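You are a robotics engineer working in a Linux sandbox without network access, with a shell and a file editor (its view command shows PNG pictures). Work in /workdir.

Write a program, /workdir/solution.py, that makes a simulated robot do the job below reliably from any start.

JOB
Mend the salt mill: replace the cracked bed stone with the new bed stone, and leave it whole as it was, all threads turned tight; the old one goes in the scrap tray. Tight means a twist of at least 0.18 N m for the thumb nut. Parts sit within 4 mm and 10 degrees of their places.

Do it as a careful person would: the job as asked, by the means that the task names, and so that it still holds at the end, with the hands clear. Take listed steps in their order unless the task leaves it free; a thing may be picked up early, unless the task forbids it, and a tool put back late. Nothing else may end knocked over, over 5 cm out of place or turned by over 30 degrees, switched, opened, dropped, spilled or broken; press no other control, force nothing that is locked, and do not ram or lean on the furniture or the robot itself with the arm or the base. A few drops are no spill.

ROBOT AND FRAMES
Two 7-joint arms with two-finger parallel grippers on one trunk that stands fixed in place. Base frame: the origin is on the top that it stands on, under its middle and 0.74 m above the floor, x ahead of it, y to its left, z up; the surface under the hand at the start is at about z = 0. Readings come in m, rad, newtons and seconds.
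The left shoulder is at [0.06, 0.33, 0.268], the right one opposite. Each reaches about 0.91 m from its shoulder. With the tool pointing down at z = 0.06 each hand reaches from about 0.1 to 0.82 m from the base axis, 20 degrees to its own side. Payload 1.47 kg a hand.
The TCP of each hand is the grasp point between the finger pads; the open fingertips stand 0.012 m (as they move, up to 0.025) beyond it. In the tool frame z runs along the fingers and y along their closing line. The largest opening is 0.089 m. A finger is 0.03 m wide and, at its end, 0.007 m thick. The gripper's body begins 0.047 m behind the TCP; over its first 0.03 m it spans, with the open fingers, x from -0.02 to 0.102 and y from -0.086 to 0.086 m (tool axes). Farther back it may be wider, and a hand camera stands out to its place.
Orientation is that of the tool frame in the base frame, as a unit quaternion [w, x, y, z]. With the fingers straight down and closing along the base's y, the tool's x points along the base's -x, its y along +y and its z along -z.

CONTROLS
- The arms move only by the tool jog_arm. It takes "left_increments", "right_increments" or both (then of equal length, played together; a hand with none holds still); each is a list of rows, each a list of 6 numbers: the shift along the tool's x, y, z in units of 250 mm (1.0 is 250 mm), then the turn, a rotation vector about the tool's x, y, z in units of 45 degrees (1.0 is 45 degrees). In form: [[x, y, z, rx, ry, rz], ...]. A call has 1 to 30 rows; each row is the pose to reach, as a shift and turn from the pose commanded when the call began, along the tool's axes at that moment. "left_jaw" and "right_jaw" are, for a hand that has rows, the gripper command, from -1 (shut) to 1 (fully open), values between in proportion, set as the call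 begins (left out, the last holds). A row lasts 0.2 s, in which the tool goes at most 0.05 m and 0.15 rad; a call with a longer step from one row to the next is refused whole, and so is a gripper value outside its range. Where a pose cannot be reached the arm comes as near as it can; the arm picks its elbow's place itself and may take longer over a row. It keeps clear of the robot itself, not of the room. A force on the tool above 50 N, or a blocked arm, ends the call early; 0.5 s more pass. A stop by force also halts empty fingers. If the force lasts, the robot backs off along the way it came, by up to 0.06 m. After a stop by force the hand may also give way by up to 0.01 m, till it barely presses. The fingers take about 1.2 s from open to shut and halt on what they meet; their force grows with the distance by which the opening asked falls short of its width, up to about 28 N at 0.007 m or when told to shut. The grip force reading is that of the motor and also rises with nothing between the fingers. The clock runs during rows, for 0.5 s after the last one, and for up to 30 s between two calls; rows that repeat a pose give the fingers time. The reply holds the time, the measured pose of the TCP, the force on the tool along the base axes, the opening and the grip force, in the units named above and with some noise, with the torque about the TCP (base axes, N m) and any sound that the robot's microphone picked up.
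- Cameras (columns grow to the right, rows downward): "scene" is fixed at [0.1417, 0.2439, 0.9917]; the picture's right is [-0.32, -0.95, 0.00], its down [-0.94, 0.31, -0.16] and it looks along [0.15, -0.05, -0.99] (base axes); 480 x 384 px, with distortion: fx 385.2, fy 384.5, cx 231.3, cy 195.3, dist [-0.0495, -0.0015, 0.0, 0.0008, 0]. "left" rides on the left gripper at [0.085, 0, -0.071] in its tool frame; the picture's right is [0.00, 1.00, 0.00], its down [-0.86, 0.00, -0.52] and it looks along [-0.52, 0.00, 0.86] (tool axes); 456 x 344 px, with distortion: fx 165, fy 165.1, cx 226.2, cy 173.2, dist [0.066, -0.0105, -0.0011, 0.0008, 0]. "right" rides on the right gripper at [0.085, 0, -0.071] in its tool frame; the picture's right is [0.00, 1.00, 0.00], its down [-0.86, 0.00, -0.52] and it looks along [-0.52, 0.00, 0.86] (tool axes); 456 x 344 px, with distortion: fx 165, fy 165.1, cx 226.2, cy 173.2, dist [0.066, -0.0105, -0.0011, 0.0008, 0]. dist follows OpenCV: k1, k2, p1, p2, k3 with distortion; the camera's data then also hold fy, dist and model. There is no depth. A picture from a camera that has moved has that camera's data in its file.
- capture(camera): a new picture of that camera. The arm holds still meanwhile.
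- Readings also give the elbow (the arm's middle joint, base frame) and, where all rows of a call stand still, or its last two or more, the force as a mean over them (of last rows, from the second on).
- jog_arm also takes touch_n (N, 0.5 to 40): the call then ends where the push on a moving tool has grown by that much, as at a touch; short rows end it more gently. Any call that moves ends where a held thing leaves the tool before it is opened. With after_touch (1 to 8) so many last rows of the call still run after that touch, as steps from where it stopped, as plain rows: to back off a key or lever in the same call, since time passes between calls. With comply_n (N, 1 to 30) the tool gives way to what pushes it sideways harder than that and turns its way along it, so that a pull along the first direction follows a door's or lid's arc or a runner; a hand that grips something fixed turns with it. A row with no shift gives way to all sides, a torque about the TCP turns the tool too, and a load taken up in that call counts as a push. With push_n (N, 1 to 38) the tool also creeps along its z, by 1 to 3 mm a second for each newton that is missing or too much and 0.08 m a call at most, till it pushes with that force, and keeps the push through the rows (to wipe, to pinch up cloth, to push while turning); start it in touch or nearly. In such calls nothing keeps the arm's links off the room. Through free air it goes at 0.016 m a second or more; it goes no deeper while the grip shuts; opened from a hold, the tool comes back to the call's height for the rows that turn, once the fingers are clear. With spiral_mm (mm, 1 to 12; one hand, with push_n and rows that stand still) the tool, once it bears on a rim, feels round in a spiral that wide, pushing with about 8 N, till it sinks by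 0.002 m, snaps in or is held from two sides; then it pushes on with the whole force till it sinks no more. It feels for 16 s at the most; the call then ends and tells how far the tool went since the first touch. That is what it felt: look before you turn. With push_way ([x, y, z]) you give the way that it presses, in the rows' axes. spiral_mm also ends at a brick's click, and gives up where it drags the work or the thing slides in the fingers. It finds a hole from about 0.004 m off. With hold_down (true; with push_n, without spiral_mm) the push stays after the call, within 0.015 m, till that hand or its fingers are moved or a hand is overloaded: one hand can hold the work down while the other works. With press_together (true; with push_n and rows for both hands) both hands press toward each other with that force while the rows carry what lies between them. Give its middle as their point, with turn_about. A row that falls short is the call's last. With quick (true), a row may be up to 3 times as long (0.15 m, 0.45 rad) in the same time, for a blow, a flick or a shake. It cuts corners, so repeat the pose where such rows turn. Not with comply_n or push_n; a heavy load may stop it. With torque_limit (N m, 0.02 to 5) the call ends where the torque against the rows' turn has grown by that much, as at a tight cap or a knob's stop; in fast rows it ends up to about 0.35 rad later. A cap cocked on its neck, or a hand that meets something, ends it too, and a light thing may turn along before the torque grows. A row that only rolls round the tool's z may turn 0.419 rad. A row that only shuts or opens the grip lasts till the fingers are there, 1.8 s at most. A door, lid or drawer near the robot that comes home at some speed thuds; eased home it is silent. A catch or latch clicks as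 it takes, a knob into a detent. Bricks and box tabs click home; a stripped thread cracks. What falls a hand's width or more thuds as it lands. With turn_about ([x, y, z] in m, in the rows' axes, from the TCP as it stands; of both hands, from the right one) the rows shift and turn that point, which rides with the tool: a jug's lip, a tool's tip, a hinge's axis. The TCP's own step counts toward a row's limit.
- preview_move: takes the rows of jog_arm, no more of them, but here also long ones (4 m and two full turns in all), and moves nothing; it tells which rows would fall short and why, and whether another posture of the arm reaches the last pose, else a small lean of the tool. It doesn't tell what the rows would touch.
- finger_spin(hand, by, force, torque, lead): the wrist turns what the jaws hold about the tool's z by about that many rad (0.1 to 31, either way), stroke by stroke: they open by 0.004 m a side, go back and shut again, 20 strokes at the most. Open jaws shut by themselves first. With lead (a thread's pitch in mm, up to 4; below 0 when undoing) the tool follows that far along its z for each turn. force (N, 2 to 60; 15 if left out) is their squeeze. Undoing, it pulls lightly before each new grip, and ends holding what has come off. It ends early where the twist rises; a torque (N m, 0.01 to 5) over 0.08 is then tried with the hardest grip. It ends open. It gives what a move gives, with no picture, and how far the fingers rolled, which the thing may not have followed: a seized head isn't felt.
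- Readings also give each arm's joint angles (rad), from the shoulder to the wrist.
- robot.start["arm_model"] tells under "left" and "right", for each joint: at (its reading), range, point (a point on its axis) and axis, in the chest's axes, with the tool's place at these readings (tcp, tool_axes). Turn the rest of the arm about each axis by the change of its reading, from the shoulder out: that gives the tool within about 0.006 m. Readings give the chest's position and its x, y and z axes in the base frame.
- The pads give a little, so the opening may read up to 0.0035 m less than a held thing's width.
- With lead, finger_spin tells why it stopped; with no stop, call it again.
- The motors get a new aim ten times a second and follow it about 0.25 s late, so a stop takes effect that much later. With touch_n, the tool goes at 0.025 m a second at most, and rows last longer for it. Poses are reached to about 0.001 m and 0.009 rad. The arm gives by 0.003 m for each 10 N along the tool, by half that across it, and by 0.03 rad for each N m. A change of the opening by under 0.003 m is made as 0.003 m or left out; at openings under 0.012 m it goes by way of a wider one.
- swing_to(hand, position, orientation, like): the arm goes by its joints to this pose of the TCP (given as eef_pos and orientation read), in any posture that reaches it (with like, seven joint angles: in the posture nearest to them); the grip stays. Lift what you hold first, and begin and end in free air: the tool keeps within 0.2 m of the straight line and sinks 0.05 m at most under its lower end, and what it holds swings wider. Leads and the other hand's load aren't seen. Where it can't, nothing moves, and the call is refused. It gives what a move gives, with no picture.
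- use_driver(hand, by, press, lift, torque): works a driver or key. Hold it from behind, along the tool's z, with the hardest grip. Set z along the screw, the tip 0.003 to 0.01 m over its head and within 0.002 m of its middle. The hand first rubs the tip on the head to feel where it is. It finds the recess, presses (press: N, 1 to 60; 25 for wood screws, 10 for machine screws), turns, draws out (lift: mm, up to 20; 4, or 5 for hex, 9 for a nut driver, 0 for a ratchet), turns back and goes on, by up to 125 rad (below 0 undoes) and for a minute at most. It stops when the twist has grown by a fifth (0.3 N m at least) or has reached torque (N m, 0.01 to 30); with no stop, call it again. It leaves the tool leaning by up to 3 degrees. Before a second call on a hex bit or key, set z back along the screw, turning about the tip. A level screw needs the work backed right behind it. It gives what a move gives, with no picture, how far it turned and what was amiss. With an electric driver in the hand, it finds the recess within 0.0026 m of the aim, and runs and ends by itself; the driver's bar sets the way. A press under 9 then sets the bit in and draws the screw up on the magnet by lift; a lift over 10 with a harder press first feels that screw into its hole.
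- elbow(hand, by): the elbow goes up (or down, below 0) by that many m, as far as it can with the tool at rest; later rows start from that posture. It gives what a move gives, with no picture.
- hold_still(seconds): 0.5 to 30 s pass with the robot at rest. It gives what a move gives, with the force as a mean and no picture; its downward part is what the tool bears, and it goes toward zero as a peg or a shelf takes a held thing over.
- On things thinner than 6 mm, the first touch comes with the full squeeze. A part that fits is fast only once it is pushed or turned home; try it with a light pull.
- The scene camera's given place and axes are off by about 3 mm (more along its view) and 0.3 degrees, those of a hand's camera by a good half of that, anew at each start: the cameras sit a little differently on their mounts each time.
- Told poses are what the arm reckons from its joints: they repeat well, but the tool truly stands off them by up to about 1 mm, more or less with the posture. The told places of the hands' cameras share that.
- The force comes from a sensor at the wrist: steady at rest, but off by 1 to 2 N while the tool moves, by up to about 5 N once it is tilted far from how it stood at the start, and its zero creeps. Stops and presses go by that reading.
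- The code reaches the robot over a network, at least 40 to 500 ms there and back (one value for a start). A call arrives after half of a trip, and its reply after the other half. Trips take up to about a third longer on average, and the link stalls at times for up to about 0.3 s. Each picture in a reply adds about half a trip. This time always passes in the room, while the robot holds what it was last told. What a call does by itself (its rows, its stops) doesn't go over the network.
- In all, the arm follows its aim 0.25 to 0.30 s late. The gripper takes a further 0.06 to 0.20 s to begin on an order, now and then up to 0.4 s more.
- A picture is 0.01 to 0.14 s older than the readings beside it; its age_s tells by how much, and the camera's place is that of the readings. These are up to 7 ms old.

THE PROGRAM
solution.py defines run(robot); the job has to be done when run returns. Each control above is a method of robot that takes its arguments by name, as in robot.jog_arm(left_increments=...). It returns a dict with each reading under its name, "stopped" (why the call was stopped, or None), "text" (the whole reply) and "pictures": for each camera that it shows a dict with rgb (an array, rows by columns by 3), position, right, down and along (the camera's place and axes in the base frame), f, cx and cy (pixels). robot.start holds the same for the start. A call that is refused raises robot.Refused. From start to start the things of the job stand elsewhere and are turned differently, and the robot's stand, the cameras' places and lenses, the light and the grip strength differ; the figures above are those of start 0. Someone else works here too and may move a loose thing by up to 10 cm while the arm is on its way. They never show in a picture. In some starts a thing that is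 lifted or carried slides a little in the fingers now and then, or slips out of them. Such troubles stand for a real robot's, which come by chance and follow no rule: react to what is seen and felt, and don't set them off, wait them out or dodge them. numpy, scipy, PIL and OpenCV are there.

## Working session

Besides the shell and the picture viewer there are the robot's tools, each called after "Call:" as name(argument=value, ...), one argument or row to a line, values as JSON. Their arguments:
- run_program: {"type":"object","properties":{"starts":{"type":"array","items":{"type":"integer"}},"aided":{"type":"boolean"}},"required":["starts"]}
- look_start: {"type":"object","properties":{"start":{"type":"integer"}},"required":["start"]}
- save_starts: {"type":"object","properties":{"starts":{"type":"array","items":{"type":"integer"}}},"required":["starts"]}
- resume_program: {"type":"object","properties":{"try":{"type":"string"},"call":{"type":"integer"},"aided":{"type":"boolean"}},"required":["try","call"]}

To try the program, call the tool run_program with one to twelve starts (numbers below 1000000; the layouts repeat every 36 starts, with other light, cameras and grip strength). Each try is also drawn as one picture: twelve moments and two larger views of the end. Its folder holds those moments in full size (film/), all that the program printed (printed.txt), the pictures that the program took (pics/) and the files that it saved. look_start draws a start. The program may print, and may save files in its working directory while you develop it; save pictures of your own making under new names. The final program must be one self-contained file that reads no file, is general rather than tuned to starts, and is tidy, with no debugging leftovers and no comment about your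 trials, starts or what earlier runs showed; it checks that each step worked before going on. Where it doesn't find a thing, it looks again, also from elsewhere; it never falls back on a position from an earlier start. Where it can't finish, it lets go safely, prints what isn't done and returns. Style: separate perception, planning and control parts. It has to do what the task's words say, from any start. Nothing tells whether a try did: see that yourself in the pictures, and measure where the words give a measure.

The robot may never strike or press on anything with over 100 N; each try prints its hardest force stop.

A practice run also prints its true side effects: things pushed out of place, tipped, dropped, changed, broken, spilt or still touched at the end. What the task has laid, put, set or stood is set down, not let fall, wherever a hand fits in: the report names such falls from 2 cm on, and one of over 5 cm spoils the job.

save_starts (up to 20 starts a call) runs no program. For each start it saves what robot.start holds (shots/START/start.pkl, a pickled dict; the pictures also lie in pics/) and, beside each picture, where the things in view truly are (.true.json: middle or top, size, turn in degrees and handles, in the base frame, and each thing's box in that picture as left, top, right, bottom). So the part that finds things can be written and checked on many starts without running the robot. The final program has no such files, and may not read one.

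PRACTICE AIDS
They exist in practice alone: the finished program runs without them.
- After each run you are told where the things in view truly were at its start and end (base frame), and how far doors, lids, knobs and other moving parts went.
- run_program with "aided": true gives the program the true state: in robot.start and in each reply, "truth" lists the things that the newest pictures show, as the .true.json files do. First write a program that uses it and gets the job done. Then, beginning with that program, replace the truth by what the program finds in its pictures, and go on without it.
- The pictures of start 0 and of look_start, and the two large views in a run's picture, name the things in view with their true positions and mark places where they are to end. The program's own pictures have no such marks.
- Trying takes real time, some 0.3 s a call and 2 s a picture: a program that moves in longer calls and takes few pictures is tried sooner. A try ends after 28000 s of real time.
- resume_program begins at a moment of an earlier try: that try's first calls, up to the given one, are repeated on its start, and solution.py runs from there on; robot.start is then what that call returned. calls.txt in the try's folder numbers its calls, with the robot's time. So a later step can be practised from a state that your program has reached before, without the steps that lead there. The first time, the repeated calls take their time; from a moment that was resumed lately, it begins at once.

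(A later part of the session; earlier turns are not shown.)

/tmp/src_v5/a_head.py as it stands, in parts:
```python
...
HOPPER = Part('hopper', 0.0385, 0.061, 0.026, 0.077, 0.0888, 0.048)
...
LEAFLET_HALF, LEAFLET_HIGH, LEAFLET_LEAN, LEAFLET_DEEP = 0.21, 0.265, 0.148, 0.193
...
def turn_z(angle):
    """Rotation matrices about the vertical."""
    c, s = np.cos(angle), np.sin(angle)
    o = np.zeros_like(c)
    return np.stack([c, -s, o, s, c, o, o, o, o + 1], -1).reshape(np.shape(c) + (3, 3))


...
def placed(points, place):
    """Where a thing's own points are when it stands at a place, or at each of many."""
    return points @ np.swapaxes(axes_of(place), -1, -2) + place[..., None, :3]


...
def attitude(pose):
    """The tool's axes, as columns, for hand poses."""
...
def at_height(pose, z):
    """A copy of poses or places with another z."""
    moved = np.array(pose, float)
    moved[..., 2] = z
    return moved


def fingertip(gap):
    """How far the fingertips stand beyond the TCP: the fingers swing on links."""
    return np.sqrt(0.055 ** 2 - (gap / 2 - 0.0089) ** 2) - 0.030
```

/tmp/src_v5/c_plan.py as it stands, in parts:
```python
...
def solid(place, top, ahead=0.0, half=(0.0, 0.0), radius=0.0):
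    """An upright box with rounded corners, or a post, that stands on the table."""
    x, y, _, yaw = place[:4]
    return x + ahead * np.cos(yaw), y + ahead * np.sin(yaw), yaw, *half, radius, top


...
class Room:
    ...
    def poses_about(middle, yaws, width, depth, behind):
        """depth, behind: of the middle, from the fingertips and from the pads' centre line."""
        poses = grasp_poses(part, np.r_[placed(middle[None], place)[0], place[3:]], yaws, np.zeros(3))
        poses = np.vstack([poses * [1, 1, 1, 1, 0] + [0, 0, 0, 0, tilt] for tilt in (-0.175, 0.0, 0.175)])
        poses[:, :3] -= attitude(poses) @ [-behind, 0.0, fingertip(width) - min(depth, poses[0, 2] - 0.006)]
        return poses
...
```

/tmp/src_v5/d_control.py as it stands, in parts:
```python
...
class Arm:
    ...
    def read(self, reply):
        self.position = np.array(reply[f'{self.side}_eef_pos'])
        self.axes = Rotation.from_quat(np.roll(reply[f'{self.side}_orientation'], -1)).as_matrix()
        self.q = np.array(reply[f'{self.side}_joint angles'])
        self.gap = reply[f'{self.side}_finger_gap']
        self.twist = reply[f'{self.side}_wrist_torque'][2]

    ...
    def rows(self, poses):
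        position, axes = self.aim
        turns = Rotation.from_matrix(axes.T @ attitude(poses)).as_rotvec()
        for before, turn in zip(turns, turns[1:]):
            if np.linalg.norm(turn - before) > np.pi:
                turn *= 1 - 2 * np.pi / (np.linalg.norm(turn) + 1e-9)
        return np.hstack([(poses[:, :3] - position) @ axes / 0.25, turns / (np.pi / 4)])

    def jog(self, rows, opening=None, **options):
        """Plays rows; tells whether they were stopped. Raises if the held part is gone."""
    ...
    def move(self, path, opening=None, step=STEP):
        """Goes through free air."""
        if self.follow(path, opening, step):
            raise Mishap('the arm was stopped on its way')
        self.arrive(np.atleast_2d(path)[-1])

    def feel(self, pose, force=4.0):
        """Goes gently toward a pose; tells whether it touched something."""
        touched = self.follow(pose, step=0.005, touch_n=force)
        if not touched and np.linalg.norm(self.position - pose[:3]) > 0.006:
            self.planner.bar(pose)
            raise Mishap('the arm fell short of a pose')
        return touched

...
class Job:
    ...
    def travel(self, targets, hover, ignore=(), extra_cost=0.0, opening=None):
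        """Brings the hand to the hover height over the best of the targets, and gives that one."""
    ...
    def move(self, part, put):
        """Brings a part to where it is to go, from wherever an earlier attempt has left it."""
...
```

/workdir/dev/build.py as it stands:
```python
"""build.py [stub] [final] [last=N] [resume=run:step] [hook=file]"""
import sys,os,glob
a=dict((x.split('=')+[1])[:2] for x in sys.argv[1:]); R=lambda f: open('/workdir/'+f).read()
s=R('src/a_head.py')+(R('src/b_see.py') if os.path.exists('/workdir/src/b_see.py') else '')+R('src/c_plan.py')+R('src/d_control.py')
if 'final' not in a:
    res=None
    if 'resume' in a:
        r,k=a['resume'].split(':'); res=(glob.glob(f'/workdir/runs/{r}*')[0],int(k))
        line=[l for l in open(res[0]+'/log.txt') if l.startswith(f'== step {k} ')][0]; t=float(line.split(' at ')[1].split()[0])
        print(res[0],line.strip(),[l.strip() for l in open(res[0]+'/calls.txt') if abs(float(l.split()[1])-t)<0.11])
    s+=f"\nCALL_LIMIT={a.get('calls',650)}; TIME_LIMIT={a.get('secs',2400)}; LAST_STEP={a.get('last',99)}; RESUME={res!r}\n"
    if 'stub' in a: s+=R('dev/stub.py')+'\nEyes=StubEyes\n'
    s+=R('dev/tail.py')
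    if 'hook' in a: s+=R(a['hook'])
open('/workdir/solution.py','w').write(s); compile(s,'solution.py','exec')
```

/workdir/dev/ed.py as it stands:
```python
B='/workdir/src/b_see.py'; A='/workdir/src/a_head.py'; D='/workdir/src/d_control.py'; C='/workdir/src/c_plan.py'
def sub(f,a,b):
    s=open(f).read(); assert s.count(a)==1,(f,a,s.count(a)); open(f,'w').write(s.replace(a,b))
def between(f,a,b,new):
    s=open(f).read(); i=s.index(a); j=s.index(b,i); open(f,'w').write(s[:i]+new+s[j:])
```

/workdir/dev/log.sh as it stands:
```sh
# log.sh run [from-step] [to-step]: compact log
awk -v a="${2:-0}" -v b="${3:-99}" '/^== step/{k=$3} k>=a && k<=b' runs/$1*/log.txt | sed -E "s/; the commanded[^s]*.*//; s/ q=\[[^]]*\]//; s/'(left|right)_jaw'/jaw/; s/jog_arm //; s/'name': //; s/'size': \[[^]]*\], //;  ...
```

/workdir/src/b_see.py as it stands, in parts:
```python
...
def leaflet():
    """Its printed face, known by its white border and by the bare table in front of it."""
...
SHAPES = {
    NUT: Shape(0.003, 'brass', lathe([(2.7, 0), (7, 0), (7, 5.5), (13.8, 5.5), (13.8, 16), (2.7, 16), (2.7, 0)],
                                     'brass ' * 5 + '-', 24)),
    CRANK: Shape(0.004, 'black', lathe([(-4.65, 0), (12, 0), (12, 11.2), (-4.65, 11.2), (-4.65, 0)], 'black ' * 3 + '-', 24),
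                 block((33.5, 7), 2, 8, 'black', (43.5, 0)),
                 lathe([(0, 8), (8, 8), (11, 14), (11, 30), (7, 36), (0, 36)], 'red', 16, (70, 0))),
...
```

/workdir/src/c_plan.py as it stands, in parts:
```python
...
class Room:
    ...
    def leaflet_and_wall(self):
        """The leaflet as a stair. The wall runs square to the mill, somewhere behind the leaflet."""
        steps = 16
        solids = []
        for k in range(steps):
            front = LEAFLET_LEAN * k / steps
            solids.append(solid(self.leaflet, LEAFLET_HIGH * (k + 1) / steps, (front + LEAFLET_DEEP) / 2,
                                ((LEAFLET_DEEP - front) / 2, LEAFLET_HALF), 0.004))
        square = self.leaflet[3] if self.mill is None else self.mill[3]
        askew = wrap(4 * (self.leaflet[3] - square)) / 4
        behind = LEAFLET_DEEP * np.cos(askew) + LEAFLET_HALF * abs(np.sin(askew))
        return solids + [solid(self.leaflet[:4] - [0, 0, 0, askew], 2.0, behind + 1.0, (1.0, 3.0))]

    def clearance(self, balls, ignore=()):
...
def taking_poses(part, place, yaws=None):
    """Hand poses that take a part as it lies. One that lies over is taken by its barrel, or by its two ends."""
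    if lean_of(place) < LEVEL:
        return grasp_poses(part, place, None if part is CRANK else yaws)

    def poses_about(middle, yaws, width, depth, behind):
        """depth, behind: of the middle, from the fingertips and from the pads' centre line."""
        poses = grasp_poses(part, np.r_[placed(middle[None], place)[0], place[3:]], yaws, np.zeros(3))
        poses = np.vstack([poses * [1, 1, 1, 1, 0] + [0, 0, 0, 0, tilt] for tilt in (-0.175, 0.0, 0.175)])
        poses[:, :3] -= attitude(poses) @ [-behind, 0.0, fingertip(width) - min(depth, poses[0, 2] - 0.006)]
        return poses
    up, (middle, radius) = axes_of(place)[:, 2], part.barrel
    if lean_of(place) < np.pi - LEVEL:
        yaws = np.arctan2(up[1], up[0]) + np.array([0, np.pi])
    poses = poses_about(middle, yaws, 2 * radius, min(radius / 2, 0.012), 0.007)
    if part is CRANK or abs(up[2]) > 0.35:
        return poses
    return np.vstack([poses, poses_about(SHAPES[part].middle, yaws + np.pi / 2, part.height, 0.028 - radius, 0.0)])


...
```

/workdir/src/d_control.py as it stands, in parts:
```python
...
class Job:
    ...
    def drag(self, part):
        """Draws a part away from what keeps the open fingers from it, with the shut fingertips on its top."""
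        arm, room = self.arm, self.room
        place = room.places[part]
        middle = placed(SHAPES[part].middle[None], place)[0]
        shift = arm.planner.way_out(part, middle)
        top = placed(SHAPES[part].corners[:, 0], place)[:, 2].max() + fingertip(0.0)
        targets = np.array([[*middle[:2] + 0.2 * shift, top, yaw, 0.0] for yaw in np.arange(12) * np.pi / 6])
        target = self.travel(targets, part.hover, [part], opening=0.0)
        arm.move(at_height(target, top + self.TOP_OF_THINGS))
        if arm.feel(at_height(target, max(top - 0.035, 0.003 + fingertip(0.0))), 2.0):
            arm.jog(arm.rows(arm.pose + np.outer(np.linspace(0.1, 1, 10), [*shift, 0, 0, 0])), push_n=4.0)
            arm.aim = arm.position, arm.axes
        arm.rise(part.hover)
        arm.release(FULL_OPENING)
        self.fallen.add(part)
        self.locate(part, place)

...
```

View /workdir/dev/v.png

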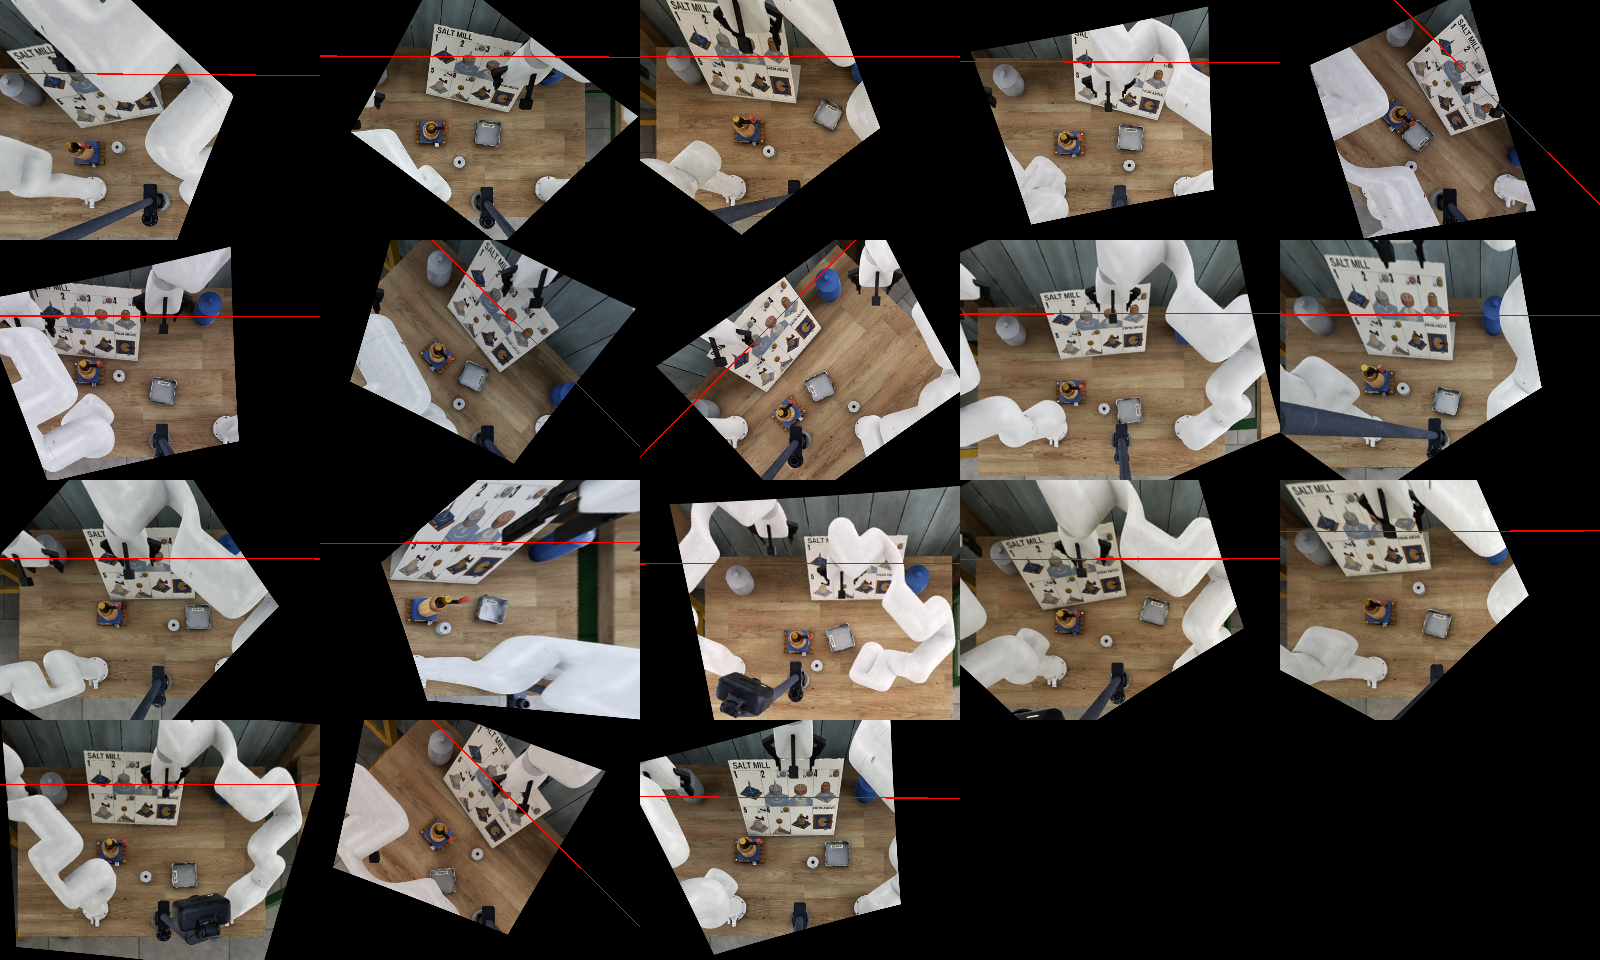

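```bash
cd /workdir; export OMP_NUM_THREADS=1 OPENBLAS_NUM_THREADS=1; python3 - <<'E'
exec(open('dev/ed.py').read())
sub(C,'''"""The leaflet as a stair. The wall runs square to the mill, somewhere behind the leaflet."""''','''"""The leaflet as a stair. The wall runs square to the mill, somewhere behind the leaflet and the parts."""''')
sub(C,"""        behind = LEAFLET_DEEP * np.cos(askew) + LEAFLET_HALF * abs(np.sin(askew))
        return solids + [solid(self.leaflet[:4] - [0, 0, 0, askew], 2.0, behind + 1.0, (1.0, 3.0))]
""","""        wall = self.leaflet[:4] - [0, 0, 0, askew]
        behind = max([LEAFLET_DEEP * np.cos(askew) + LEAFLET_HALF * abs(np.sin(askew)),
                      *((place[:3] - wall[:3]) @ turn_z(wall[3])[:, 0] + part.radius for part, place in self.places.items())])
        return solids + [solid(wall, 2.0, behind + 1.0, (1.0, 3.0))]
""")
sub(C,"def poses_about(middle, yaws, width, depth, behind):","def poses_about(middle, yaws, most_tilt, width, depth, behind):")
sub(C,"for tilt in (-0.175, 0.0, 0.175)])","for tilt in (-most_tilt, 0.0, most_tilt)])")
sub(C,"poses_about(middle, yaws, 2 * radius,","poses_about(middle, yaws, 0.175, 2 * radius,")
sub(C,"yaws + np.pi / 2, part.height,","yaws + np.pi / 2, 0.35, part.height,")
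between(D,"        top = placed(SHAPES[part].corners[:, 0], place)[:, 2].max() + fingertip(0.0)","            arm.jog(arm.rows(arm.pose + np.outer","""        top = placed(SHAPES[part].corners[:, 0], place)[:, 2].max()
        targets = np.array([[*middle[:2] + 0.2 * shift, top, *turn] for turn in product(np.arange(12) * np.pi / 6, (0, 0.35, -0.35))])
        targets[:, :3] -= fingertip(0.0) * attitude(targets)[..., 2]
        target = self.travel(targets, part.hover, [part], 5 * np.abs(targets[:, 4]), opening=0.0)
        arm.move(at_height(target, target[2] + self.TOP_OF_THINGS))
        if arm.feel(at_height(target, target[2] - min(0.035, top - 0.006)), 2.0):
""")
E
cat dev/h_tmp.py; for s in 14 17 18 20; do echo "--- $s"; grep -n "DROP\|== step" runs/048_start$s/log.txt | cut -c1-120 | tail -4;  grep -A14 DROP runs/048_start$s/log.txt | tail -14 | cut -c1-150 | head -9; done
```

```text
def HOOK(job):
    job.room.places.pop(HOPPER, None); job.room.let_go_at = np.array([0.36, 0.12, 0.12, 0, 0, 0.]); job.arm.held = None
    job.arm.read(job.robot.start); job.arm.aim = job.arm.position, job.arm.axes
--- 14
22:== step 2 take the thumb nut off at 34.0 s, real 62 s, cpu 16 s, calls 19
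71:== step 3 take the crank off at 141.4 s, real 182 s, cpu 17 s, calls 69
85:== step 4 0 off hopper at 165.9 s, real 205 s, cpu 18 s, calls 84
92:DROP hopper [387. 283. 127.]
   186.0 jog_arm l n=3 {'left_jaw': 1.0} p=[0.3879, 0.3006, 0.176] yaw=-173 F=[0.4, 0.3, -0.2] Tz=0.0 g=0.0889 q=[-0.0, -0.4, 0.1, 2.6, 0.0, 1.0, 0.2]
   188.3 jog_arm l n=1 {'left_jaw': -1.0} p=[0.3881, 0.3003, 0.1761] yaw=-173 F=[0.6, 0.3, -0.1] Tz=0.0 g=0.0 q=[-0.0, -0.4, 0.1, 2.6, 0.0, 1.0, 0.2]
   190.6 jog_arm l n=1 {'left_jaw': 1.0} p=[0.3881, 0.3003, 0.176] yaw=-173 F=[0.4, 0.2, 0.0] Tz=-0.01 g=0.0889 q=[-0.0, -0.4, 0.1, 2.6, 0.0, 1.0, 0.2
Mishap: the hopper left the fingers.
   191.7 jog_arm l n=1 {'left_jaw': 1.0} p=[0.3881, 0.3003, 0.176] yaw=-173 F=[0.4, 0.0, -0.2] Tz=-0.01 g=0.0889 q=[-0.0, -0.4, 0.1, 2.6, 0.0, 1.0, 0.
        view 9
      find_fallen hopper -> None ev 0.24 0.9s
      find_fallen hopper -> None ev 0.20 0.9s
   196.8 jog_arm l n=3 {'left_jaw': 1.0} p=[0.4178, 0.3041, 0.2596] yaw=-173 F=[-0.2, -0.2, -0.6] Tz=0.0 g=0.0889 q=[-0.0, -0.4, 0.1, 2.3, 0.0, 1.2, 0
--- 17
22:== step 2 take the thumb nut off at 38.9 s, real 60 s, cpu 17 s, calls 19
71:== step 3 take the crank off at 155.1 s, real 175 s, cpu 19 s, calls 69
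85:== step 4 0 off hopper at 181.5 s, real 199 s, cpu 19 s, calls 84
92:DROP hopper [306. 176. 128.]
   201.3 jog_arm r n=3 {'right_jaw': 1.0} p=[0.3229, 0.098, 0.175] yaw=-120 F=[-0.2, -0.5, -0.3] Tz=-0.01 g=0.089 q=[0.6, 0.2, 0.4, 2.0, -0.1, 1.0, 0.
   203.7 jog_arm r n=1 {'right_jaw': -1.0} p=[0.3233, 0.098, 0.1748] yaw=-120 F=[0.1, -0.2, -0.3] Tz=0.0 g=0.0 q=[0.6, 0.2, 0.4, 2.0, -0.1, 1.0, 0.0]
   206.1 jog_arm r n=1 {'right_jaw': 1.0} p=[0.3232, 0.098, 0.1747] yaw=-120 F=[0.0, 0.0, -0.3] Tz=-0.01 g=0.089 q=[0.6, 0.2, 0.4, 2.0, -0.1, 1.0, 0.0
Mishap: the hopper left the fingers.
   207.4 jog_arm r n=1 {'right_jaw': 1.0} p=[0.3232, 0.098, 0.1747] yaw=-120 F=[0.1, -0.5, -0.2] Tz=0.01 g=0.089 q=[0.6, 0.2, 0.4, 2.0, -0.1, 1.0, 0.0
        view 9
      find_fallen hopper -> None ev 0.17 0.9s
      find_fallen hopper -> [109.4, 256.6, 38.5, 341.1, 0.0, 90.0] ev 0.72 2.4s
   218.7 jog_arm r n=23  p=[0.1055, -0.627, 0.3997] yaw=-174 F=[0.2, -0.3, 0.0] Tz=0.0 g=0.089 q=[-0.1, -0.9, -0.7, 2.0, -0.5, 1.9, -0.8]
--- 18
160:== step 6 2 off hopper at 286.0 s, real 323 s, cpu 38 s, calls 155
167:DROP hopper [399. 429. 128.]
210:== step 7 3 on hopper at 372.4 s, real 414 s, cpu 57 s, calls 202
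223:DROP hopper [409. 402. 127.]
   390.8 jog_arm l n=3 {'left_jaw': 1.0} p=[0.3472, 0.3414, 0.175] yaw=-119 F=[0.4, -0.3, 0.1] Tz=0.0 g=0.0887 q=[-0.2, -0.6, 0.1, 2.7, 0.1, 1.0, 1.0]
   393.1 jog_arm l n=1 {'left_jaw': -1.0} p=[0.3476, 0.3418, 0.175] yaw=-119 F=[0.1, 0.1, 0.1] Tz=0.0 g=0.0 q=[-0.2, -0.6, 0.1, 2.7, 0.1, 1.0, 1.0]
   395.6 jog_arm l n=1 {'left_jaw': 1.0} p=[0.3476, 0.3419, 0.1749] yaw=-119 F=[0.3, 0.0, 0.2] Tz=0.01 g=0.0887 q=[-0.2, -0.6, 0.1, 2.7, 0.1, 1.0, 1.0
Mishap: the hopper left the fingers.
   396.6 jog_arm l n=1 {'left_jaw': 1.0} p=[0.3476, 0.3418, 0.1749] yaw=-119 F=[0.3, -0.1, 0.0] Tz=0.0 g=0.0887 q=[-0.2, -0.6, 0.1, 2.7, 0.1, 1.0, 1.0
        view 29
      find_fallen hopper -> None ev 0.34 1.6s
      find_fallen hopper -> None ev 0.33 1.0s
   401.7 jog_arm l n=3 {'left_jaw': 1.0} p=[0.3621, 0.369, 0.2606] yaw=-119 F=[-0.1, 0.1, 0.0] Tz=0.0 g=0.0887 q=[-0.2, -0.6, 0.0, 2.5, 0.0, 1.3, 0.9]
--- 20
23:== step 2 take the thumb nut off at 32.8 s, real 60 s, cpu 18 s, calls 19
72:== step 3 take the crank off at 135.4 s, real 164 s, cpu 19 s, calls 69
86:== step 4 0 off hopper at 159.9 s, real 186 s, cpu 20 s, calls 84
93:DROP hopper [400. 362. 128.]
   176.1 jog_arm l n=3 {'left_jaw': 1.0} p=[0.3585, 0.4033, 0.1752] yaw=-68 F=[-0.3, -0.2, 0.0] Tz=0.0 g=0.0889 q=[-0.2, -0.5, -0.0, 2.7, -0.0, 1.0, 1
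   178.2 jog_arm l n=1 {'left_jaw': -1.0} p=[0.3586, 0.4033, 0.1751] yaw=-68 F=[-0.4, 0.0, -0.2] Tz=0.0 g=0.0 q=[-0.2, -0.5, -0.0, 2.7, -0.0, 1.0, 1.7
   180.4 jog_arm l n=1 {'left_jaw': 1.0} p=[0.3586, 0.4033, 0.175] yaw=-68 F=[-0.3, -0.1, -0.1] Tz=0.0 g=0.0889 q=[-0.2, -0.5, -0.0, 2.7, -0.0, 1.0, 1
Mishap: the hopper left the fingers.
   181.3 jog_arm l n=1 {'left_jaw': 1.0} p=[0.3586, 0.4033, 0.175] yaw=-68 F=[-0.3, -0.1, 0.0] Tz=0.0 g=0.0889 q=[-0.2, -0.5, -0.0, 2.7, -0.0, 1.0, 1.
        view 9
      find_fallen hopper -> None ev 0.29 1.5s
      find_fallen hopper -> None ev 0.16 0.8s
   185.6 jog_arm l n=3 {'left_jaw': 1.0} p=[0.347, 0.4308, 0.2607] yaw=-68 F=[-0.6, -0.5, 0.0] Tz=0.0 g=0.0889 q=[-0.2, -0.6, -0.1, 2.5, -0.0, 1.3, 1.
```

```bash
cd /workdir; export OMP_NUM_THREADS=1 OPENBLAS_NUM_THREADS=1; grep " 191\.[67]" runs/048_start14/calls.txt; grep " 207\.[34]" runs/048_start17/calls.txt; grep " 396\.[56]" runs/048_start18/calls.txt; grep " 181\.[23]" runs/048_start20/calls.txt
cat > dev/h_tmp.py <<'E'

def HOOK(job):
    job.arm.read(job.robot.start); job.arm.aim = job.arm.position, job.arm.axes
    job.room.places.pop(HOPPER, None); job.room.let_go_at = np.r_[job.arm.position[:2], 0.12, 0, 0, 0.]; job.arm.held = None
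E
python3 dev/build.py resume=048_start14:4 last=5 hook=dev/h_tmp.py calls=200
```

```text
97 191.7 s jog_arm
97 207.4 s jog_arm
219 396.6 s jog_arm
97 181.3 s jog_arm
/workdir/runs/048_start14 == step 4 0 off hopper at 165.9 s, real 205 s, cpu 18 s, calls 84 ['84 165.9 s jog_arm']
```

Call:
resume_program(
  try="048_start14",
  call=97,
  aided=true,
)

```text
start 14: the program ran to its end; ended at 382 s after 93 calls; force stops 0; side effects: none; picture: runs/049_start14/film.png
truly, at the start (base frame, m): new bed stone middle [0.281, -0.062, 0.01], turned -158.0 degrees; runner stone middle [0.34, 0.25, 0.056], turned -90.0 degrees; wooden hopper middle [0.34, 0.25, 0.057], turned -90.0 degrees; mill crank middle [0.34, 0.215, 0.106], turned -90.0 degrees; thumb nut middle [0.34, 0.25, 0.108], turned -90.0 degrees; scrap top [0.321, -0.182, 0.004], turned -89.0 degrees; leaflet middle [0.512, 0.045, 0.133], turned -89.0 degrees; salt crock middle [0.62, 0.52, 0.059], turned -90.0 degrees; scrap tray middle [0.321, -0.182, 0.01], turned -89.0 degrees
truly, at the end (base frame, m): new bed stone middle [0.281, -0.062, 0.01], turned -158.0 degrees; runner stone middle [0.339, 0.249, 0.056], turned -90.0 degrees; wooden hopper middle [0.503, 0.365, 0.031], turned -3.0 degrees; mill crank middle [0.335, 0.546, 0.018], turned -90.0 degrees; thumb nut middle [0.395, 0.413, 0.008], turned -102.0 degrees; cracked bed stone middle [0.34, 0.25, 0.036], turned -90.0 degrees; scrap top [0.321, -0.182, 0.004], turned -89.0 degrees; salt crock middle [0.62, 0.52, 0.059], turned -90.0 degrees; leaflet middle [0.512, 0.045, 0.133], turned -89.0 degrees
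[take the hoppe 311] Mishap: the hopper could not be reached.
```

```bash
cd /workdir; sh dev/log.sh 049_start14 | cut -c1-170 | head -130; python3 dev/build.py resume=048_start17:4 last=5 hook=dev/h_tmp.py calls=200
```

```text
== step 4 take the hopper off at 0.0 s, real 0 s, cpu 1 s, calls 0
   192.7 l n=1 {jaw: 1.0} p=[0.388, 0.3004, 0.1758] yaw=-173 F=[0.4, 0.3, -0.3] Tz=-0.01 g=0.0889
        view 1
      find_fallen hopper -> None ev 0.23 3.2s
      find_fallen hopper -> None ev 0.25 3.2s
   201.8 l n=3 {jaw: 1.0} p=[0.418, 0.3042, 0.2604] yaw=-173 F=[0.4, -0.2, -0.5] Tz=0.0 g=0.0889
        view 2
      find_fallen hopper -> None ev 0.27 3.4s
      find_fallen hopper -> None ev 0.28 3.3s
   212.8 l n=10 {jaw: 1.0} p=[0.3929, 0.3301, 0.2606] yaw=-99 F=[0.2, 0.2, -0.4] Tz=-0.01 g=0.0889
        view 3
      find_fallen hopper -> None ev 0.29 3.4s
      find_fallen hopper -> [670.2, 407.2, 0.0, 0.0, 0.0, 0.0] ev 0.61 3.8s
   224.4 l n=10 {jaw: -1.0} p=[0.654, 0.4077, 0.1761] yaw=-30 F=[0.1, 0.1, -0.6] Tz=-0.01 g=0.0
   225.8 l n=1  p=[0.6539, 0.4073, 0.1543] yaw=-30 F=[0.2, -0.1, -0.5] Tz=0.01 g=0.0
   229.7 l n=22 {'touch_n': 2.0} p=[0.6529, 0.4074, 0.0883] yaw=-30 F=[0.1, 0.0, -0.6] Tz=-0.01 g=0.0 row 16 (left hand): TOUCH
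   232.6 l n=10 {'push_n': 4.0} p=[0.613, 0.3863, 0.0795] yaw=-30 F=[2.2, 0.7, 4.6] Tz=0.02 g=0.0
   234.0 l n=3  p=[0.6114, 0.3852, 0.172] yaw=-30 F=[0.0, -0.1, -0.6] Tz=0.0 g=0.0
   235.1 l n=1  p=[0.6131, 0.3855, 0.1758] yaw=-30 F=[0.3, 0.2, -0.5] Tz=-0.03 g=0.0
   237.4 l n=1 {jaw: 1.0} p=[0.6133, 0.3856, 0.176] yaw=-30 F=[0.3, 0.1, -0.4] Tz=-0.02 g=0.0889
        view 4
      find_fallen hopper -> [620.6, 392.8, 0.0, -0.0, 0.0, 0.0] ev 0.82 4.1s
   244.2 l n=1 {jaw: -1.0} p=[0.6048, 0.3927, 0.1767] yaw=-30 F=[0.2, -0.1, -0.3] Tz=-0.01 g=0.0019
   245.6 l n=1  p=[0.6047, 0.393, 0.1543] yaw=-30 F=[0.1, -0.1, -0.7] Tz=0.0 g=0.0
   249.5 l n=22 {'touch_n': 2.0} p=[0.6046, 0.3933, 0.0892] yaw=-30 F=[0.0, 0.1, -0.5] Tz=-0.01 g=0.0 row 15 (left hand): TOUCH
   252.4 l n=10 {'push_n': 4.0} p=[0.5637, 0.3716, 0.0755] yaw=-30 F=[0.5, 0.9, 2.2] Tz=-0.01 g=0.0
   253.8 l n=3  p=[0.5622, 0.3715, 0.1752] yaw=-30 F=[0.3, -0.1, -0.5] Tz=-0.02 g=0.0
   256.1 l n=1 {jaw: 1.0} p=[0.5627, 0.3717, 0.1752] yaw=-30 F=[0.2, -0.1, -0.5] Tz=0.0 g=0.0889
        view 5
      find_fallen hopper -> [571.0, 373.1, 0.0, 0.0, 0.0, 0.0] ev 0.81 3.5s
   261.8 l n=1 {jaw: -1.0} p=[0.5538, 0.3766, 0.1754] yaw=-30 F=[-0.4, 0.0, -0.6] Tz=0.01 g=0.0384
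   263.2 l n=1  p=[0.5544, 0.3763, 0.1538] yaw=-30 F=[0.0, 0.0, -0.2] Tz=-0.01 g=0.0
   267.1 l n=21 {'touch_n': 2.0} p=[0.5546, 0.3782, 0.0895] yaw=-30 F=[0.5, 0.3, 0.9] Tz=-0.01 g=0.0 row 15 (left hand): TOUCH
   269.9 l n=10 {'push_n': 4.0} p=[0.5066, 0.377, 0.0829] yaw=-30 F=[-0.1, 0.1, -0.6] Tz=-0.01 g=0.0
   271.4 l n=3  p=[0.506, 0.3765, 0.1766] yaw=-30 F=[0.2, -0.1, -0.9] Tz=-0.01 g=0.0
   273.6 l n=1 {jaw: 1.0} p=[0.5063, 0.3764, 0.1761] yaw=-30 F=[0.2, 0.1, -0.9] Tz=-0.02 g=0.0889
        view 6
      find_fallen hopper -> [570.8, 374.4, 0.0, -0.0, 0.0, 0.0] ev 0.82 3.6s
   280.1 l n=2 {jaw: -1.0} p=[0.5541, 0.3787, 0.1758] yaw=-30 F=[0.4, 0.2, -0.4] Tz=-0.03 g=0.0
   281.5 l n=1  p=[0.5537, 0.379, 0.1539] yaw=-30 F=[-0.1, 0.1, -0.3] Tz=-0.01 g=0.0
   285.4 l n=22 {'touch_n': 2.0} p=[0.5537, 0.3784, 0.0894] yaw=-30 F=[0.5, 0.1, 0.3] Tz=-0.01 g=0.0 row 16 (left hand): TOUCH
   288.2 l n=10 {'push_n': 4.0} p=[0.5055, 0.3775, 0.0827] yaw=-30 F=[0.0, 0.1, -0.1] Tz=-0.01 g=0.0
   289.7 l n=3  p=[0.5049, 0.3777, 0.1763] yaw=-30 F=[0.3, 0.1, -0.7] Tz=-0.02 g=0.0
   292.2 l n=1 {jaw: 1.0} p=[0.5053, 0.3779, 0.1764] yaw=-30 F=[0.1, 0.0, -0.5] Tz=-0.01 g=0.0889
        view 7
      find_fallen hopper -> [565.8, 375.1, 0.0, 0.0, 0.0, 0.0] ev 0.82 3.7s
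   298.7 l n=1 {jaw: -1.0} p=[0.5497, 0.3786, 0.1761] yaw=-30 F=[-0.1, 0.0, -0.7] Tz=0.0 g=0.0049
   300.1 l n=1  p=[0.549, 0.3789, 0.1545] yaw=-30 F=[0.1, 0.0, -0.3] Tz=0.0 g=0.0
   304.1 l n=22 {'touch_n': 2.0} p=[0.5487, 0.379, 0.0896] yaw=-30 F=[0.1, 0.5, 0.2] Tz=-0.02 g=0.0 row 15 (left hand): TOUCH
   306.9 l n=10 {'push_n': 4.0} p=[0.5005, 0.3777, 0.0833] yaw=-30 F=[0.5, 0.1, -0.4] Tz=-0.03 g=0.0
   308.4 l n=3  p=[0.5004, 0.3773, 0.1757] yaw=-30 F=[0.7, 0.4, -0.3] Tz=-0.04 g=0.0
   310.6 l n=1 {jaw: 1.0} p=[0.5007, 0.3774, 0.1753] yaw=-30 F=[0.3, 0.1, -0.3] Tz=-0.02 g=0.0889
        view 8
      find_fallen hopper -> [566.4, 376.0, 0.0, 0.0, 0.0, 0.0] ev 0.82 4.9s
Mishap: the hopper could not be reached.
   318.5 l n=2 {jaw: -1.0} p=[0.5504, 0.3802, 0.1759] yaw=-30 F=[-0.1, 0.2, -0.7] Tz=-0.02 g=0.008
   320.0 l n=1  p=[0.5492, 0.38, 0.1529] yaw=-30 F=[-0.2, 0.3, -0.4] Tz=-0.01 g=0.0
   323.7 l n=21 {'touch_n': 2.0} p=[0.5495, 0.3805, 0.0893] yaw=-30 F=[-0.1, -0.1, 0.3] Tz=-0.01 g=0.0 row 15 (left hand): TOUCH
   326.6 l n=10 {'push_n': 4.0} p=[0.5017, 0.3793, 0.0828] yaw=-30 F=[0.2, -0.1, -0.5] Tz=-0.01 g=0.0
   328.0 l n=3  p=[0.5009, 0.3791, 0.1761] yaw=-30 F=[0.1, -0.1, -0.4] Tz=-0.01 g=0.0
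   330.5 l n=1 {jaw: 1.0} p=[0.5012, 0.3793, 0.1763] yaw=-30 F=[0.0, 0.0, -0.7] Tz=-0.01 g=0.0885
        view 9
      find_fallen hopper -> [557.4, 376.2, 0.0, 0.0, 0.0, 0.0] ev 0.82 2.1s
   335.4 l n=1 {jaw: -1.0} p=[0.5402, 0.3803, 0.1762] yaw=-30 F=[-0.3, 0.0, -0.5] Tz=0.0 g=0.0049
   336.8 l n=1  p=[0.5401, 0.3793, 0.1539] yaw=-30 F=[-0.1, 0.2, -0.7] Tz=-0.01 g=0.0
   340.7 l n=22 {'touch_n': 2.0} p=[0.5407, 0.38, 0.0887] yaw=-30 F=[0.1, 0.2, -0.5] Tz=-0.02 g=0.0 row 16 (left hand): TOUCH
   343.6 l n=10 {'push_n': 4.0} p=[0.498, 0.3778, 0.0776] yaw=-30 F=[2.3, -0.4, 5.8] Tz=-0.02 g=0.0
   345.1 l n=3  p=[0.4957, 0.3782, 0.1725] yaw=-30 F=[-0.1, 0.0, -0.3] Tz=-0.02 g=0.0
   346.2 l n=1  p=[0.4984, 0.3777, 0.1759] yaw=-30 F=[-0.1, 0.5, -0.2] Tz=-0.03 g=0.0
   348.5 l n=1 {jaw: 1.0} p=[0.4985, 0.3777, 0.1758] yaw=-30 F=[-0.3, 0.3, -0.1] Tz=-0.02 g=0.0889
        view 10
      find_fallen hopper -> [506.4, 377.5, 0.0, 0.0, 0.0, 0.0] ev 0.79 2.7s
   354.2 l n=4 {jaw: 1.0} p=[0.507, 0.3781, 0.1766] yaw=-45 F=[0.2, 0.5, -0.2] Tz=0.0 g=0.0889
   355.7 l n=2  p=[0.5064, 0.3767, 0.1181] yaw=-45 F=[0.0, 0.2, 0.0] Tz=0.0 g=0.0889
   358.4 l n=9 {'touch_n': 5.0} p=[0.5064, 0.3775, 0.0777] yaw=-45 F=[-0.1, 0.0, 0.1] Tz=0.0 g=0.0889
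        view 11
      find_fallen hopper -> [506.5, 377.0, 0.0, 0.0, 0.0, 0.0] ev 0.77 3.9s
   363.8 l n=1  p=[0.5065, 0.3771, 0.0781] yaw=-45 F=[0.0, -0.1, 0.0] Tz=0.0 g=0.0889
   366.0 l n=6 {'touch_n': 5.0} p=[0.5067, 0.3771, 0.0478] yaw=-45 F=[0.2, 0.2, -0.2] Tz=0.0 g=0.0889
   368.2 l n=1 {jaw: -1.0} p=[0.5066, 0.3771, 0.048] yaw=-45 F=[0.2, 0.1, 0.0] Tz=-0.01 g=0.0768
   370.1 l n=5  p=[0.5065, 0.3771, 0.1759] yaw=-45 F=[-0.3, 0.1, -1.0] Tz=-0.01 g=0.0768
   372.1 l n=1  p=[0.5027, 0.3655, 0.1752] yaw=-45 F=[0.2, 0.2, -0.7] Tz=0.0 g=0.0768
        view 12
      find_held hopper -> [502.5, 364.7, 127.6, 0.1, 0.0, 0.0] ev 0.80 0.0s
      is_bare -> True ev 0.00 0.0s
   374.2 l n=2  p=[0.5039, 0.3655, 0.1181] yaw=-45 F=[-0.1, 0.4, -0.1] Tz=0.0 g=0.0768
   378.3 l n=16 {'touch_n': 3.0} p=[0.503, 0.3654, 0.0477] yaw=-45 F=[-0.8, 0.0, 0.3] Tz=0.0 g=0.0768 row 16 (left hand): TOUCH
   379.9 l n=1 {jaw: 1.0} p=[0.5033, 0.3656, 0.0477] yaw=-45 F=[-0.2, 0.3, -0.2] Tz=0.0 g=0.0889
   381.3 l n=3  p=[0.5029, 0.3652, 0.1762] yaw=-45 F=[0.1, 0.2, -0.1] Tz=0.01 g=0.0889
/workdir/runs/048_start17 == step 4 0 off hopper at 181.5 s, real 199 s, cpu 19 s, calls 84 ['84 181.5 s jog_arm']
```

```bash
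cd /workdir; python3 - <<'E'
exec(open('dev/ed.py').read())
sub(D,"[[*middle[:2] + 0.2 * shift, top, *turn]","[[*middle[:2], top, *turn]")
sub(D,"np.linspace(0.1, 1, 10), [*shift","np.linspace(0, 1, 18), [*shift")
E
python3 dev/build.py resume=048_start17:4 last=5 hook=dev/h_tmp.py calls=200
```

```text
/workdir/runs/048_start17 == step 4 0 off hopper at 181.5 s, real 199 s, cpu 19 s, calls 84 ['84 181.5 s jog_arm']
```

Call:
resume_program(
  try="048_start17",
  call=97,
  aided=true,
)

```text
start 17: the program ran to its end; ended at 391 s after 102 calls; force stops 0; side effects: none; picture: runs/050_start17/film.png
truly, at the start (base frame, m): new bed stone middle [0.192, 0.066, 0.01], turned 125.0 degrees; runner stone middle [0.29, 0.25, 0.056], turned -90.0 degrees; wooden hopper middle [0.29, 0.25, 0.057], turned -90.0 degrees; mill crank middle [0.29, 0.215, 0.106], turned -90.0 degrees; thumb nut middle [0.29, 0.25, 0.108], turned -90.0 degrees; scrap top [0.338, -0.172, 0.004], turned -107.0 degrees; leaflet middle [0.48, 0.191, 0.133], turned -80.0 degrees; salt crock middle [0.57, 0.52, 0.059], turned -90.0 degrees; scrap tray middle [0.338, -0.172, 0.01], turned -107.0 degrees
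truly, at the end (base frame, m): new bed stone middle [0.192, 0.066, 0.01], turned 125.0 degrees; runner stone middle [0.29, 0.25, 0.056], turned -90.0 degrees; wooden hopper middle [0.324, 0.102, 0.031], turned 23.0 degrees; mill crank middle [0.502, -0.173, 0.018], turned -30.0 degrees; thumb nut middle [0.322, 0.006, 0.008], turned -41.0 degrees; cracked bed stone middle [0.29, 0.25, 0.036], turned -90.0 degrees; scrap top [0.338, -0.172, 0.004], turned -107.0 degrees; leaflet middle [0.48, 0.191, 0.133], turned -80.0 degrees; scrap tray middle [0.338, -0.172, 0.01], turned -107.0 degrees
[take the hoppe 222] Mishap: the right arm has no clear way to where it is needed.
```

```bash
cd /workdir; sh dev/log.sh 050_start17 | cut -c1-130 | grep -v view | head -60; python3 dev/build.py resume=048_start20:4 last=5 hook=dev/h_tmp.py calls=200
```

```text
== step 4 take the hopper off at 0.0 s, real 0 s, cpu 1 s, calls 0
   208.6 r n=1 {jaw: 1.0} p=[0.3234, 0.0982, 0.1745] yaw=-120 F=[0.2, -0.4, -0.4] Tz=0.0 g=0.089
      find_fallen hopper -> None ev 0.18 2.3s
      find_fallen hopper -> [107.0, 254.9, 38.5, -15.2, 0.0, 90.0] ev 0.72 3.0s
   222.1 r n=24  p=[0.1052, -0.627, 0.3991] yaw=-174 F=[0.4, -0.3, -0.2] Tz=0.0 g=0.089
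Mishap: the right arm has no clear way to where it is needed.
   230.9 l n=16  p=[0.2453, 0.0944, 0.3009] yaw=166 F=[-0.2, 0.2, -0.1] Tz=0.01 g=0.089
   236.3 l n=3  p=[0.3281, 0.1962, 0.3006] yaw=166 F=[-0.2, 0.0, -0.1] Tz=0.02 g=0.089
   242.8 l n=8  p=[0.1891, 0.0589, 0.3001] yaw=106 F=[-0.2, 0.2, 0.0] Tz=0.01 g=0.089
   248.3 l n=4  p=[0.3032, 0.1543, 0.2999] yaw=106 F=[-0.2, 0.3, -0.2] Tz=0.01 g=0.089
   251.3 l n=6 {jaw: -1.0} p=[0.103, 0.2185, 0.1758] yaw=120 F=[-0.1, 1.6, 0.3] Tz=0.05 g=0.0
   253.0 l n=1  p=[0.1035, 0.2179, 0.17] yaw=120 F=[-0.3, 1.6, 0.2] Tz=0.04 g=0.0
   257.2 l n=22 {'touch_n': 2.0} p=[0.1031, 0.2176, 0.1028] yaw=120 F=[-0.3, 1.4, 3.3] Tz=0.05 g=0.0 row 16 (left hand): TOUCH
   261.8 l n=18 {'push_n': 4.0} p=[0.1006, 0.1704, 0.0928] yaw=120 F=[-0.1, 1.7, 0.3] Tz=0.06 g=0.0
   263.2 l n=2  p=[0.1017, 0.171, 0.1761] yaw=120 F=[-0.2, 1.6, -0.3] Tz=0.04 g=0.0
   265.6 l n=1 {jaw: 1.0} p=[0.1017, 0.1708, 0.1761] yaw=120 F=[-0.3, 1.5, 0.0] Tz=0.04 g=0.089
      find_fallen hopper -> [132.3, 216.7, 56.3, 322.5, 0.0, 122.0] ev 0.82 2.6s
   271.4 l n=1 {jaw: -1.0} p=[0.1204, 0.1898, 0.1761] yaw=120 F=[-0.3, 1.7, 0.0] Tz=0.05 g=0.0
   273.0 l n=1  p=[0.1205, 0.189, 0.1821] yaw=120 F=[-0.3, 1.9, 0.3] Tz=0.04 g=0.0
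   277.4 l n=22 {'touch_n': 2.0} p=[0.1213, 0.1892, 0.1101] yaw=120 F=[0.0, 1.5, 1.2] Tz=0.05 g=0.0 row 17 (left hand): TOUCH
   282.0 l n=18 {'push_n': 4.0} p=[0.0977, 0.1517, 0.0834] yaw=120 F=[0.1, 1.5, 0.2] Tz=0.06 g=0.0
   283.7 l n=3  p=[0.097, 0.152, 0.1757] yaw=120 F=[-0.4, 1.4, 0.1] Tz=0.03 g=0.0
   286.3 l n=1 {jaw: 1.0} p=[0.0975, 0.1519, 0.1768] yaw=120 F=[-0.3, 1.7, -0.1] Tz=0.05 g=0.089
      find_fallen hopper -> [135.7, 212.2, 56.3, 317.7, 0.0, 122.0] ev 0.80 1.8s
   291.4 l n=1 {jaw: -1.0} p=[0.123, 0.1856, 0.1761] yaw=120 F=[-0.3, 1.5, 0.0] Tz=0.04 g=0.0038
   293.1 l n=1  p=[0.1227, 0.1863, 0.1816] yaw=120 F=[-0.3, 1.7, 0.1] Tz=0.05 g=0.0
   297.6 l n=21 {'touch_n': 2.0} p=[0.1232, 0.185, 0.1082] yaw=120 F=[-0.1, 1.6, 0.8] Tz=0.05 g=0.0 row 17 (left hand): TOUCH
   302.1 l n=18 {'push_n': 4.0} p=[0.0998, 0.1461, 0.0863] yaw=120 F=[-0.2, 2.0, 0.3] Tz=0.07 g=0.0
   303.6 l n=2  p=[0.1002, 0.1466, 0.176] yaw=120 F=[-0.2, 1.6, 0.1] Tz=0.05 g=0.0
   306.0 l n=1 {jaw: 1.0} p=[0.1, 0.1462, 0.1761] yaw=120 F=[-0.2, 1.7, 0.1] Tz=0.05 g=0.089
      find_fallen hopper -> [196.9, 216.2, 38.5, 335.9, 0.0, 90.0] ev 0.77 5.2s
   315.4 l n=8 {jaw: 1.0} p=[0.1837, 0.1873, 0.1756] yaw=66 F=[-0.3, 0.8, 0.0] Tz=0.0 g=0.089
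   317.3 l n=2  p=[0.184, 0.1875, 0.1116] yaw=66 F=[-0.4, 0.8, 0.2] Tz=0.0 g=0.089
   320.2 l n=9 {'touch_n': 5.0} p=[0.1841, 0.1874, 0.0711] yaw=66 F=[-0.2, 0.7, 0.0] Tz=0.01 g=0.089
      find_fallen hopper -> [196.9, 213.9, 38.5, 337.2, 0.0, 90.0] ev 0.74 4.4s
   326.5 l n=1  p=[0.1846, 0.1841, 0.0709] yaw=67 F=[-0.3, 0.9, -0.1] Tz=0.0 g=0.089
   328.8 l n=6 {'touch_n': 5.0} p=[0.1847, 0.1855, 0.0416] yaw=67 F=[-0.3, 0.7, 0.0] Tz=0.01 g=0.089
   331.3 l n=1 {jaw: -1.0} p=[0.1847, 0.1852, 0.042] yaw=67 F=[-0.4, 0.7, 0.5] Tz=0.01 g=0.0762
   333.4 l n=5  p=[0.1843, 0.1849, 0.1758] yaw=67 F=[-0.2, 0.7, -0.7] Tz=0.0 g=0.0762
   337.2 l n=5  p=[0.1856, 0.1834, 0.3588] yaw=67 F=[-0.1, 0.9, -0.7] Tz=0.0 g=0.0762
   340.4 swing_t l n=0  p=[0.1819, -0.0783, 0.3598] yaw=7 F=[0.9, 2.9, 0.2] Tz=0.4 g=0.0762
   343.2 l n=5  p=[0.1807, -0.0784, 0.1765] yaw=7 F=[0.9, 3.0, 0.5] Tz=0.42 g=0.0762
      is_bare -> True ev 0.00 0.0s
   345.8 l n=2  p=[0.1806, -0.0783, 0.1087] yaw=7 F=[1.1, 2.9, 0.2] Tz=0.4 g=0.0762
   349.9 l n=16 {'touch_n': 3.0} p=[0.1808, -0.0779, 0.0415] yaw=7 F=[1.1, 2.8, 0.5] Tz=0.39 g=0.0755 row 16 (left hand): TOUCH
   351.5 l n=1 {jaw: 1.0} p=[0.1811, -0.0778, 0.0414] yaw=7 F=[1.0, 3.1, 1.0] Tz=0.43 g=0.089
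   353.9 l n=3  p=[0.1811, -0.0779, 0.1756] yaw=7 F=[1.0, 2.9, 0.9] Tz=0.4 g=0.089
   357.7 l n=10 {jaw: 1.0} p=[0.1818, -0.0775, 0.1756] yaw=22 F=[-0.3, 0.2, -0.2] Tz=0.01 g=0.089
      find_fallen hopper -> [186.1, -79.0, 0.0, -82.8, 0.0, 0.0] ev 0.79 2.8s
   363.0 l n=2  p=[0.1864, -0.0789, 0.1178] yaw=22 F=[-0.4, 0.1, 0.0] Tz=0.01 g=0.089
   365.6 l n=8 {'touch_n': 5.0} p=[0.186, -0.0789, 0.078] yaw=22 F=[0.0, 0.4, 0.1] Tz=0.02 g=0.089
      find_fallen hopper -> [182.7, -78.5, 0.0, -82.8, 0.0, 0.0] ev 0.72 3.0s
   370.5 l n=1  p=[0.1827, -0.0783, 0.0782] yaw=22 F=[-0.2, 0.2, -0.2] Tz=0.01 g=0.089
   372.9 l n=7 {'touch_n': 5.0} p=[0.182, -0.0782, 0.0475] yaw=22 F=[-0.1, 0.4, 0.0] Tz=0.01 g=0.089
   375.1 l n=1 {jaw: -1.0} p=[0.182, -0.0782, 0.0479] yaw=22 F=[-0.4, 0.2, 0.2] Tz=0.0 g=0.0768
   377.2 l n=5  p=[0.1819, -0.0781, 0.1756] yaw=22 F=[0.0, 0.1, -0.9] Tz=0.01 g=0.0768
   380.3 l n=6  p=[0.3211, 0.1023, 0.1759] yaw=22 F=[-0.3, 0.1, -0.7] Tz=0.01 g=0.0768
      find_held hopper -> [321.8, 100.7, 125.1, -82.8, 0.0, 0.0] ev 0.56 0.0s
      is_bare -> True ev 0.00 0.0s
   382.9 l n=2  p=[0.3209, 0.1015, 0.1203] yaw=22 F=[-0.3, 0.2, -0.9] Tz=0.02 g=0.0768
/workdir/runs/048_start20 == step 4 0 off hopper at 159.9 s, real 186 s, cpu 20 s, calls 84 ['84 159.9 s jog_arm']
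```

Call:
resume_program(
  try="048_start20",
  call=97,
  aided=true,
)

```text
start 20: the program ran to its end; ended at 278 s after 52 calls; force stops 0; side effects: none; picture: runs/051_start20/film.png
truly, at the start (base frame, m): new bed stone middle [0.322, 0.027, 0.01], turned -81.0 degrees; runner stone middle [0.417, 0.219, 0.056], turned -135.0 degrees; wooden hopper middle [0.417, 0.219, 0.057], turned -135.0 degrees; mill crank middle [0.393, 0.195, 0.106], turned -135.0 degrees; thumb nut middle [0.417, 0.219, 0.108], turned -135.0 degrees; scrap top [0.19, 0.193, 0.004], turned -84.0 degrees; leaflet middle [0.578, -0.006, 0.133], turned -144.0 degrees; scrap tray middle [0.19, 0.193, 0.01], turned -84.0 degrees
truly, at the end (base frame, m): new bed stone middle [0.322, 0.027, 0.01], turned -81.0 degrees; runner stone middle [0.417, 0.219, 0.056], turned -135.0 degrees; wooden hopper middle [0.389, 0.445, 0.031], turned 73.0 degrees; mill crank middle [0.617, 0.3, 0.018], turned -135.0 degrees; thumb nut middle [0.498, 0.372, 0.008], turned -27.0 degrees; cracked bed stone middle [0.417, 0.219, 0.036], turned -135.0 degrees; scrap top [0.19, 0.193, 0.004], turned -84.0 degrees; scrap tray middle [0.19, 0.193, 0.01], turned -84.0 degrees
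```

```bash
cd /workdir; python3 dev/build.py; rm -rf /tmp/src_v6; cp -r src /tmp/src_v6
```

```text
(no output)
```

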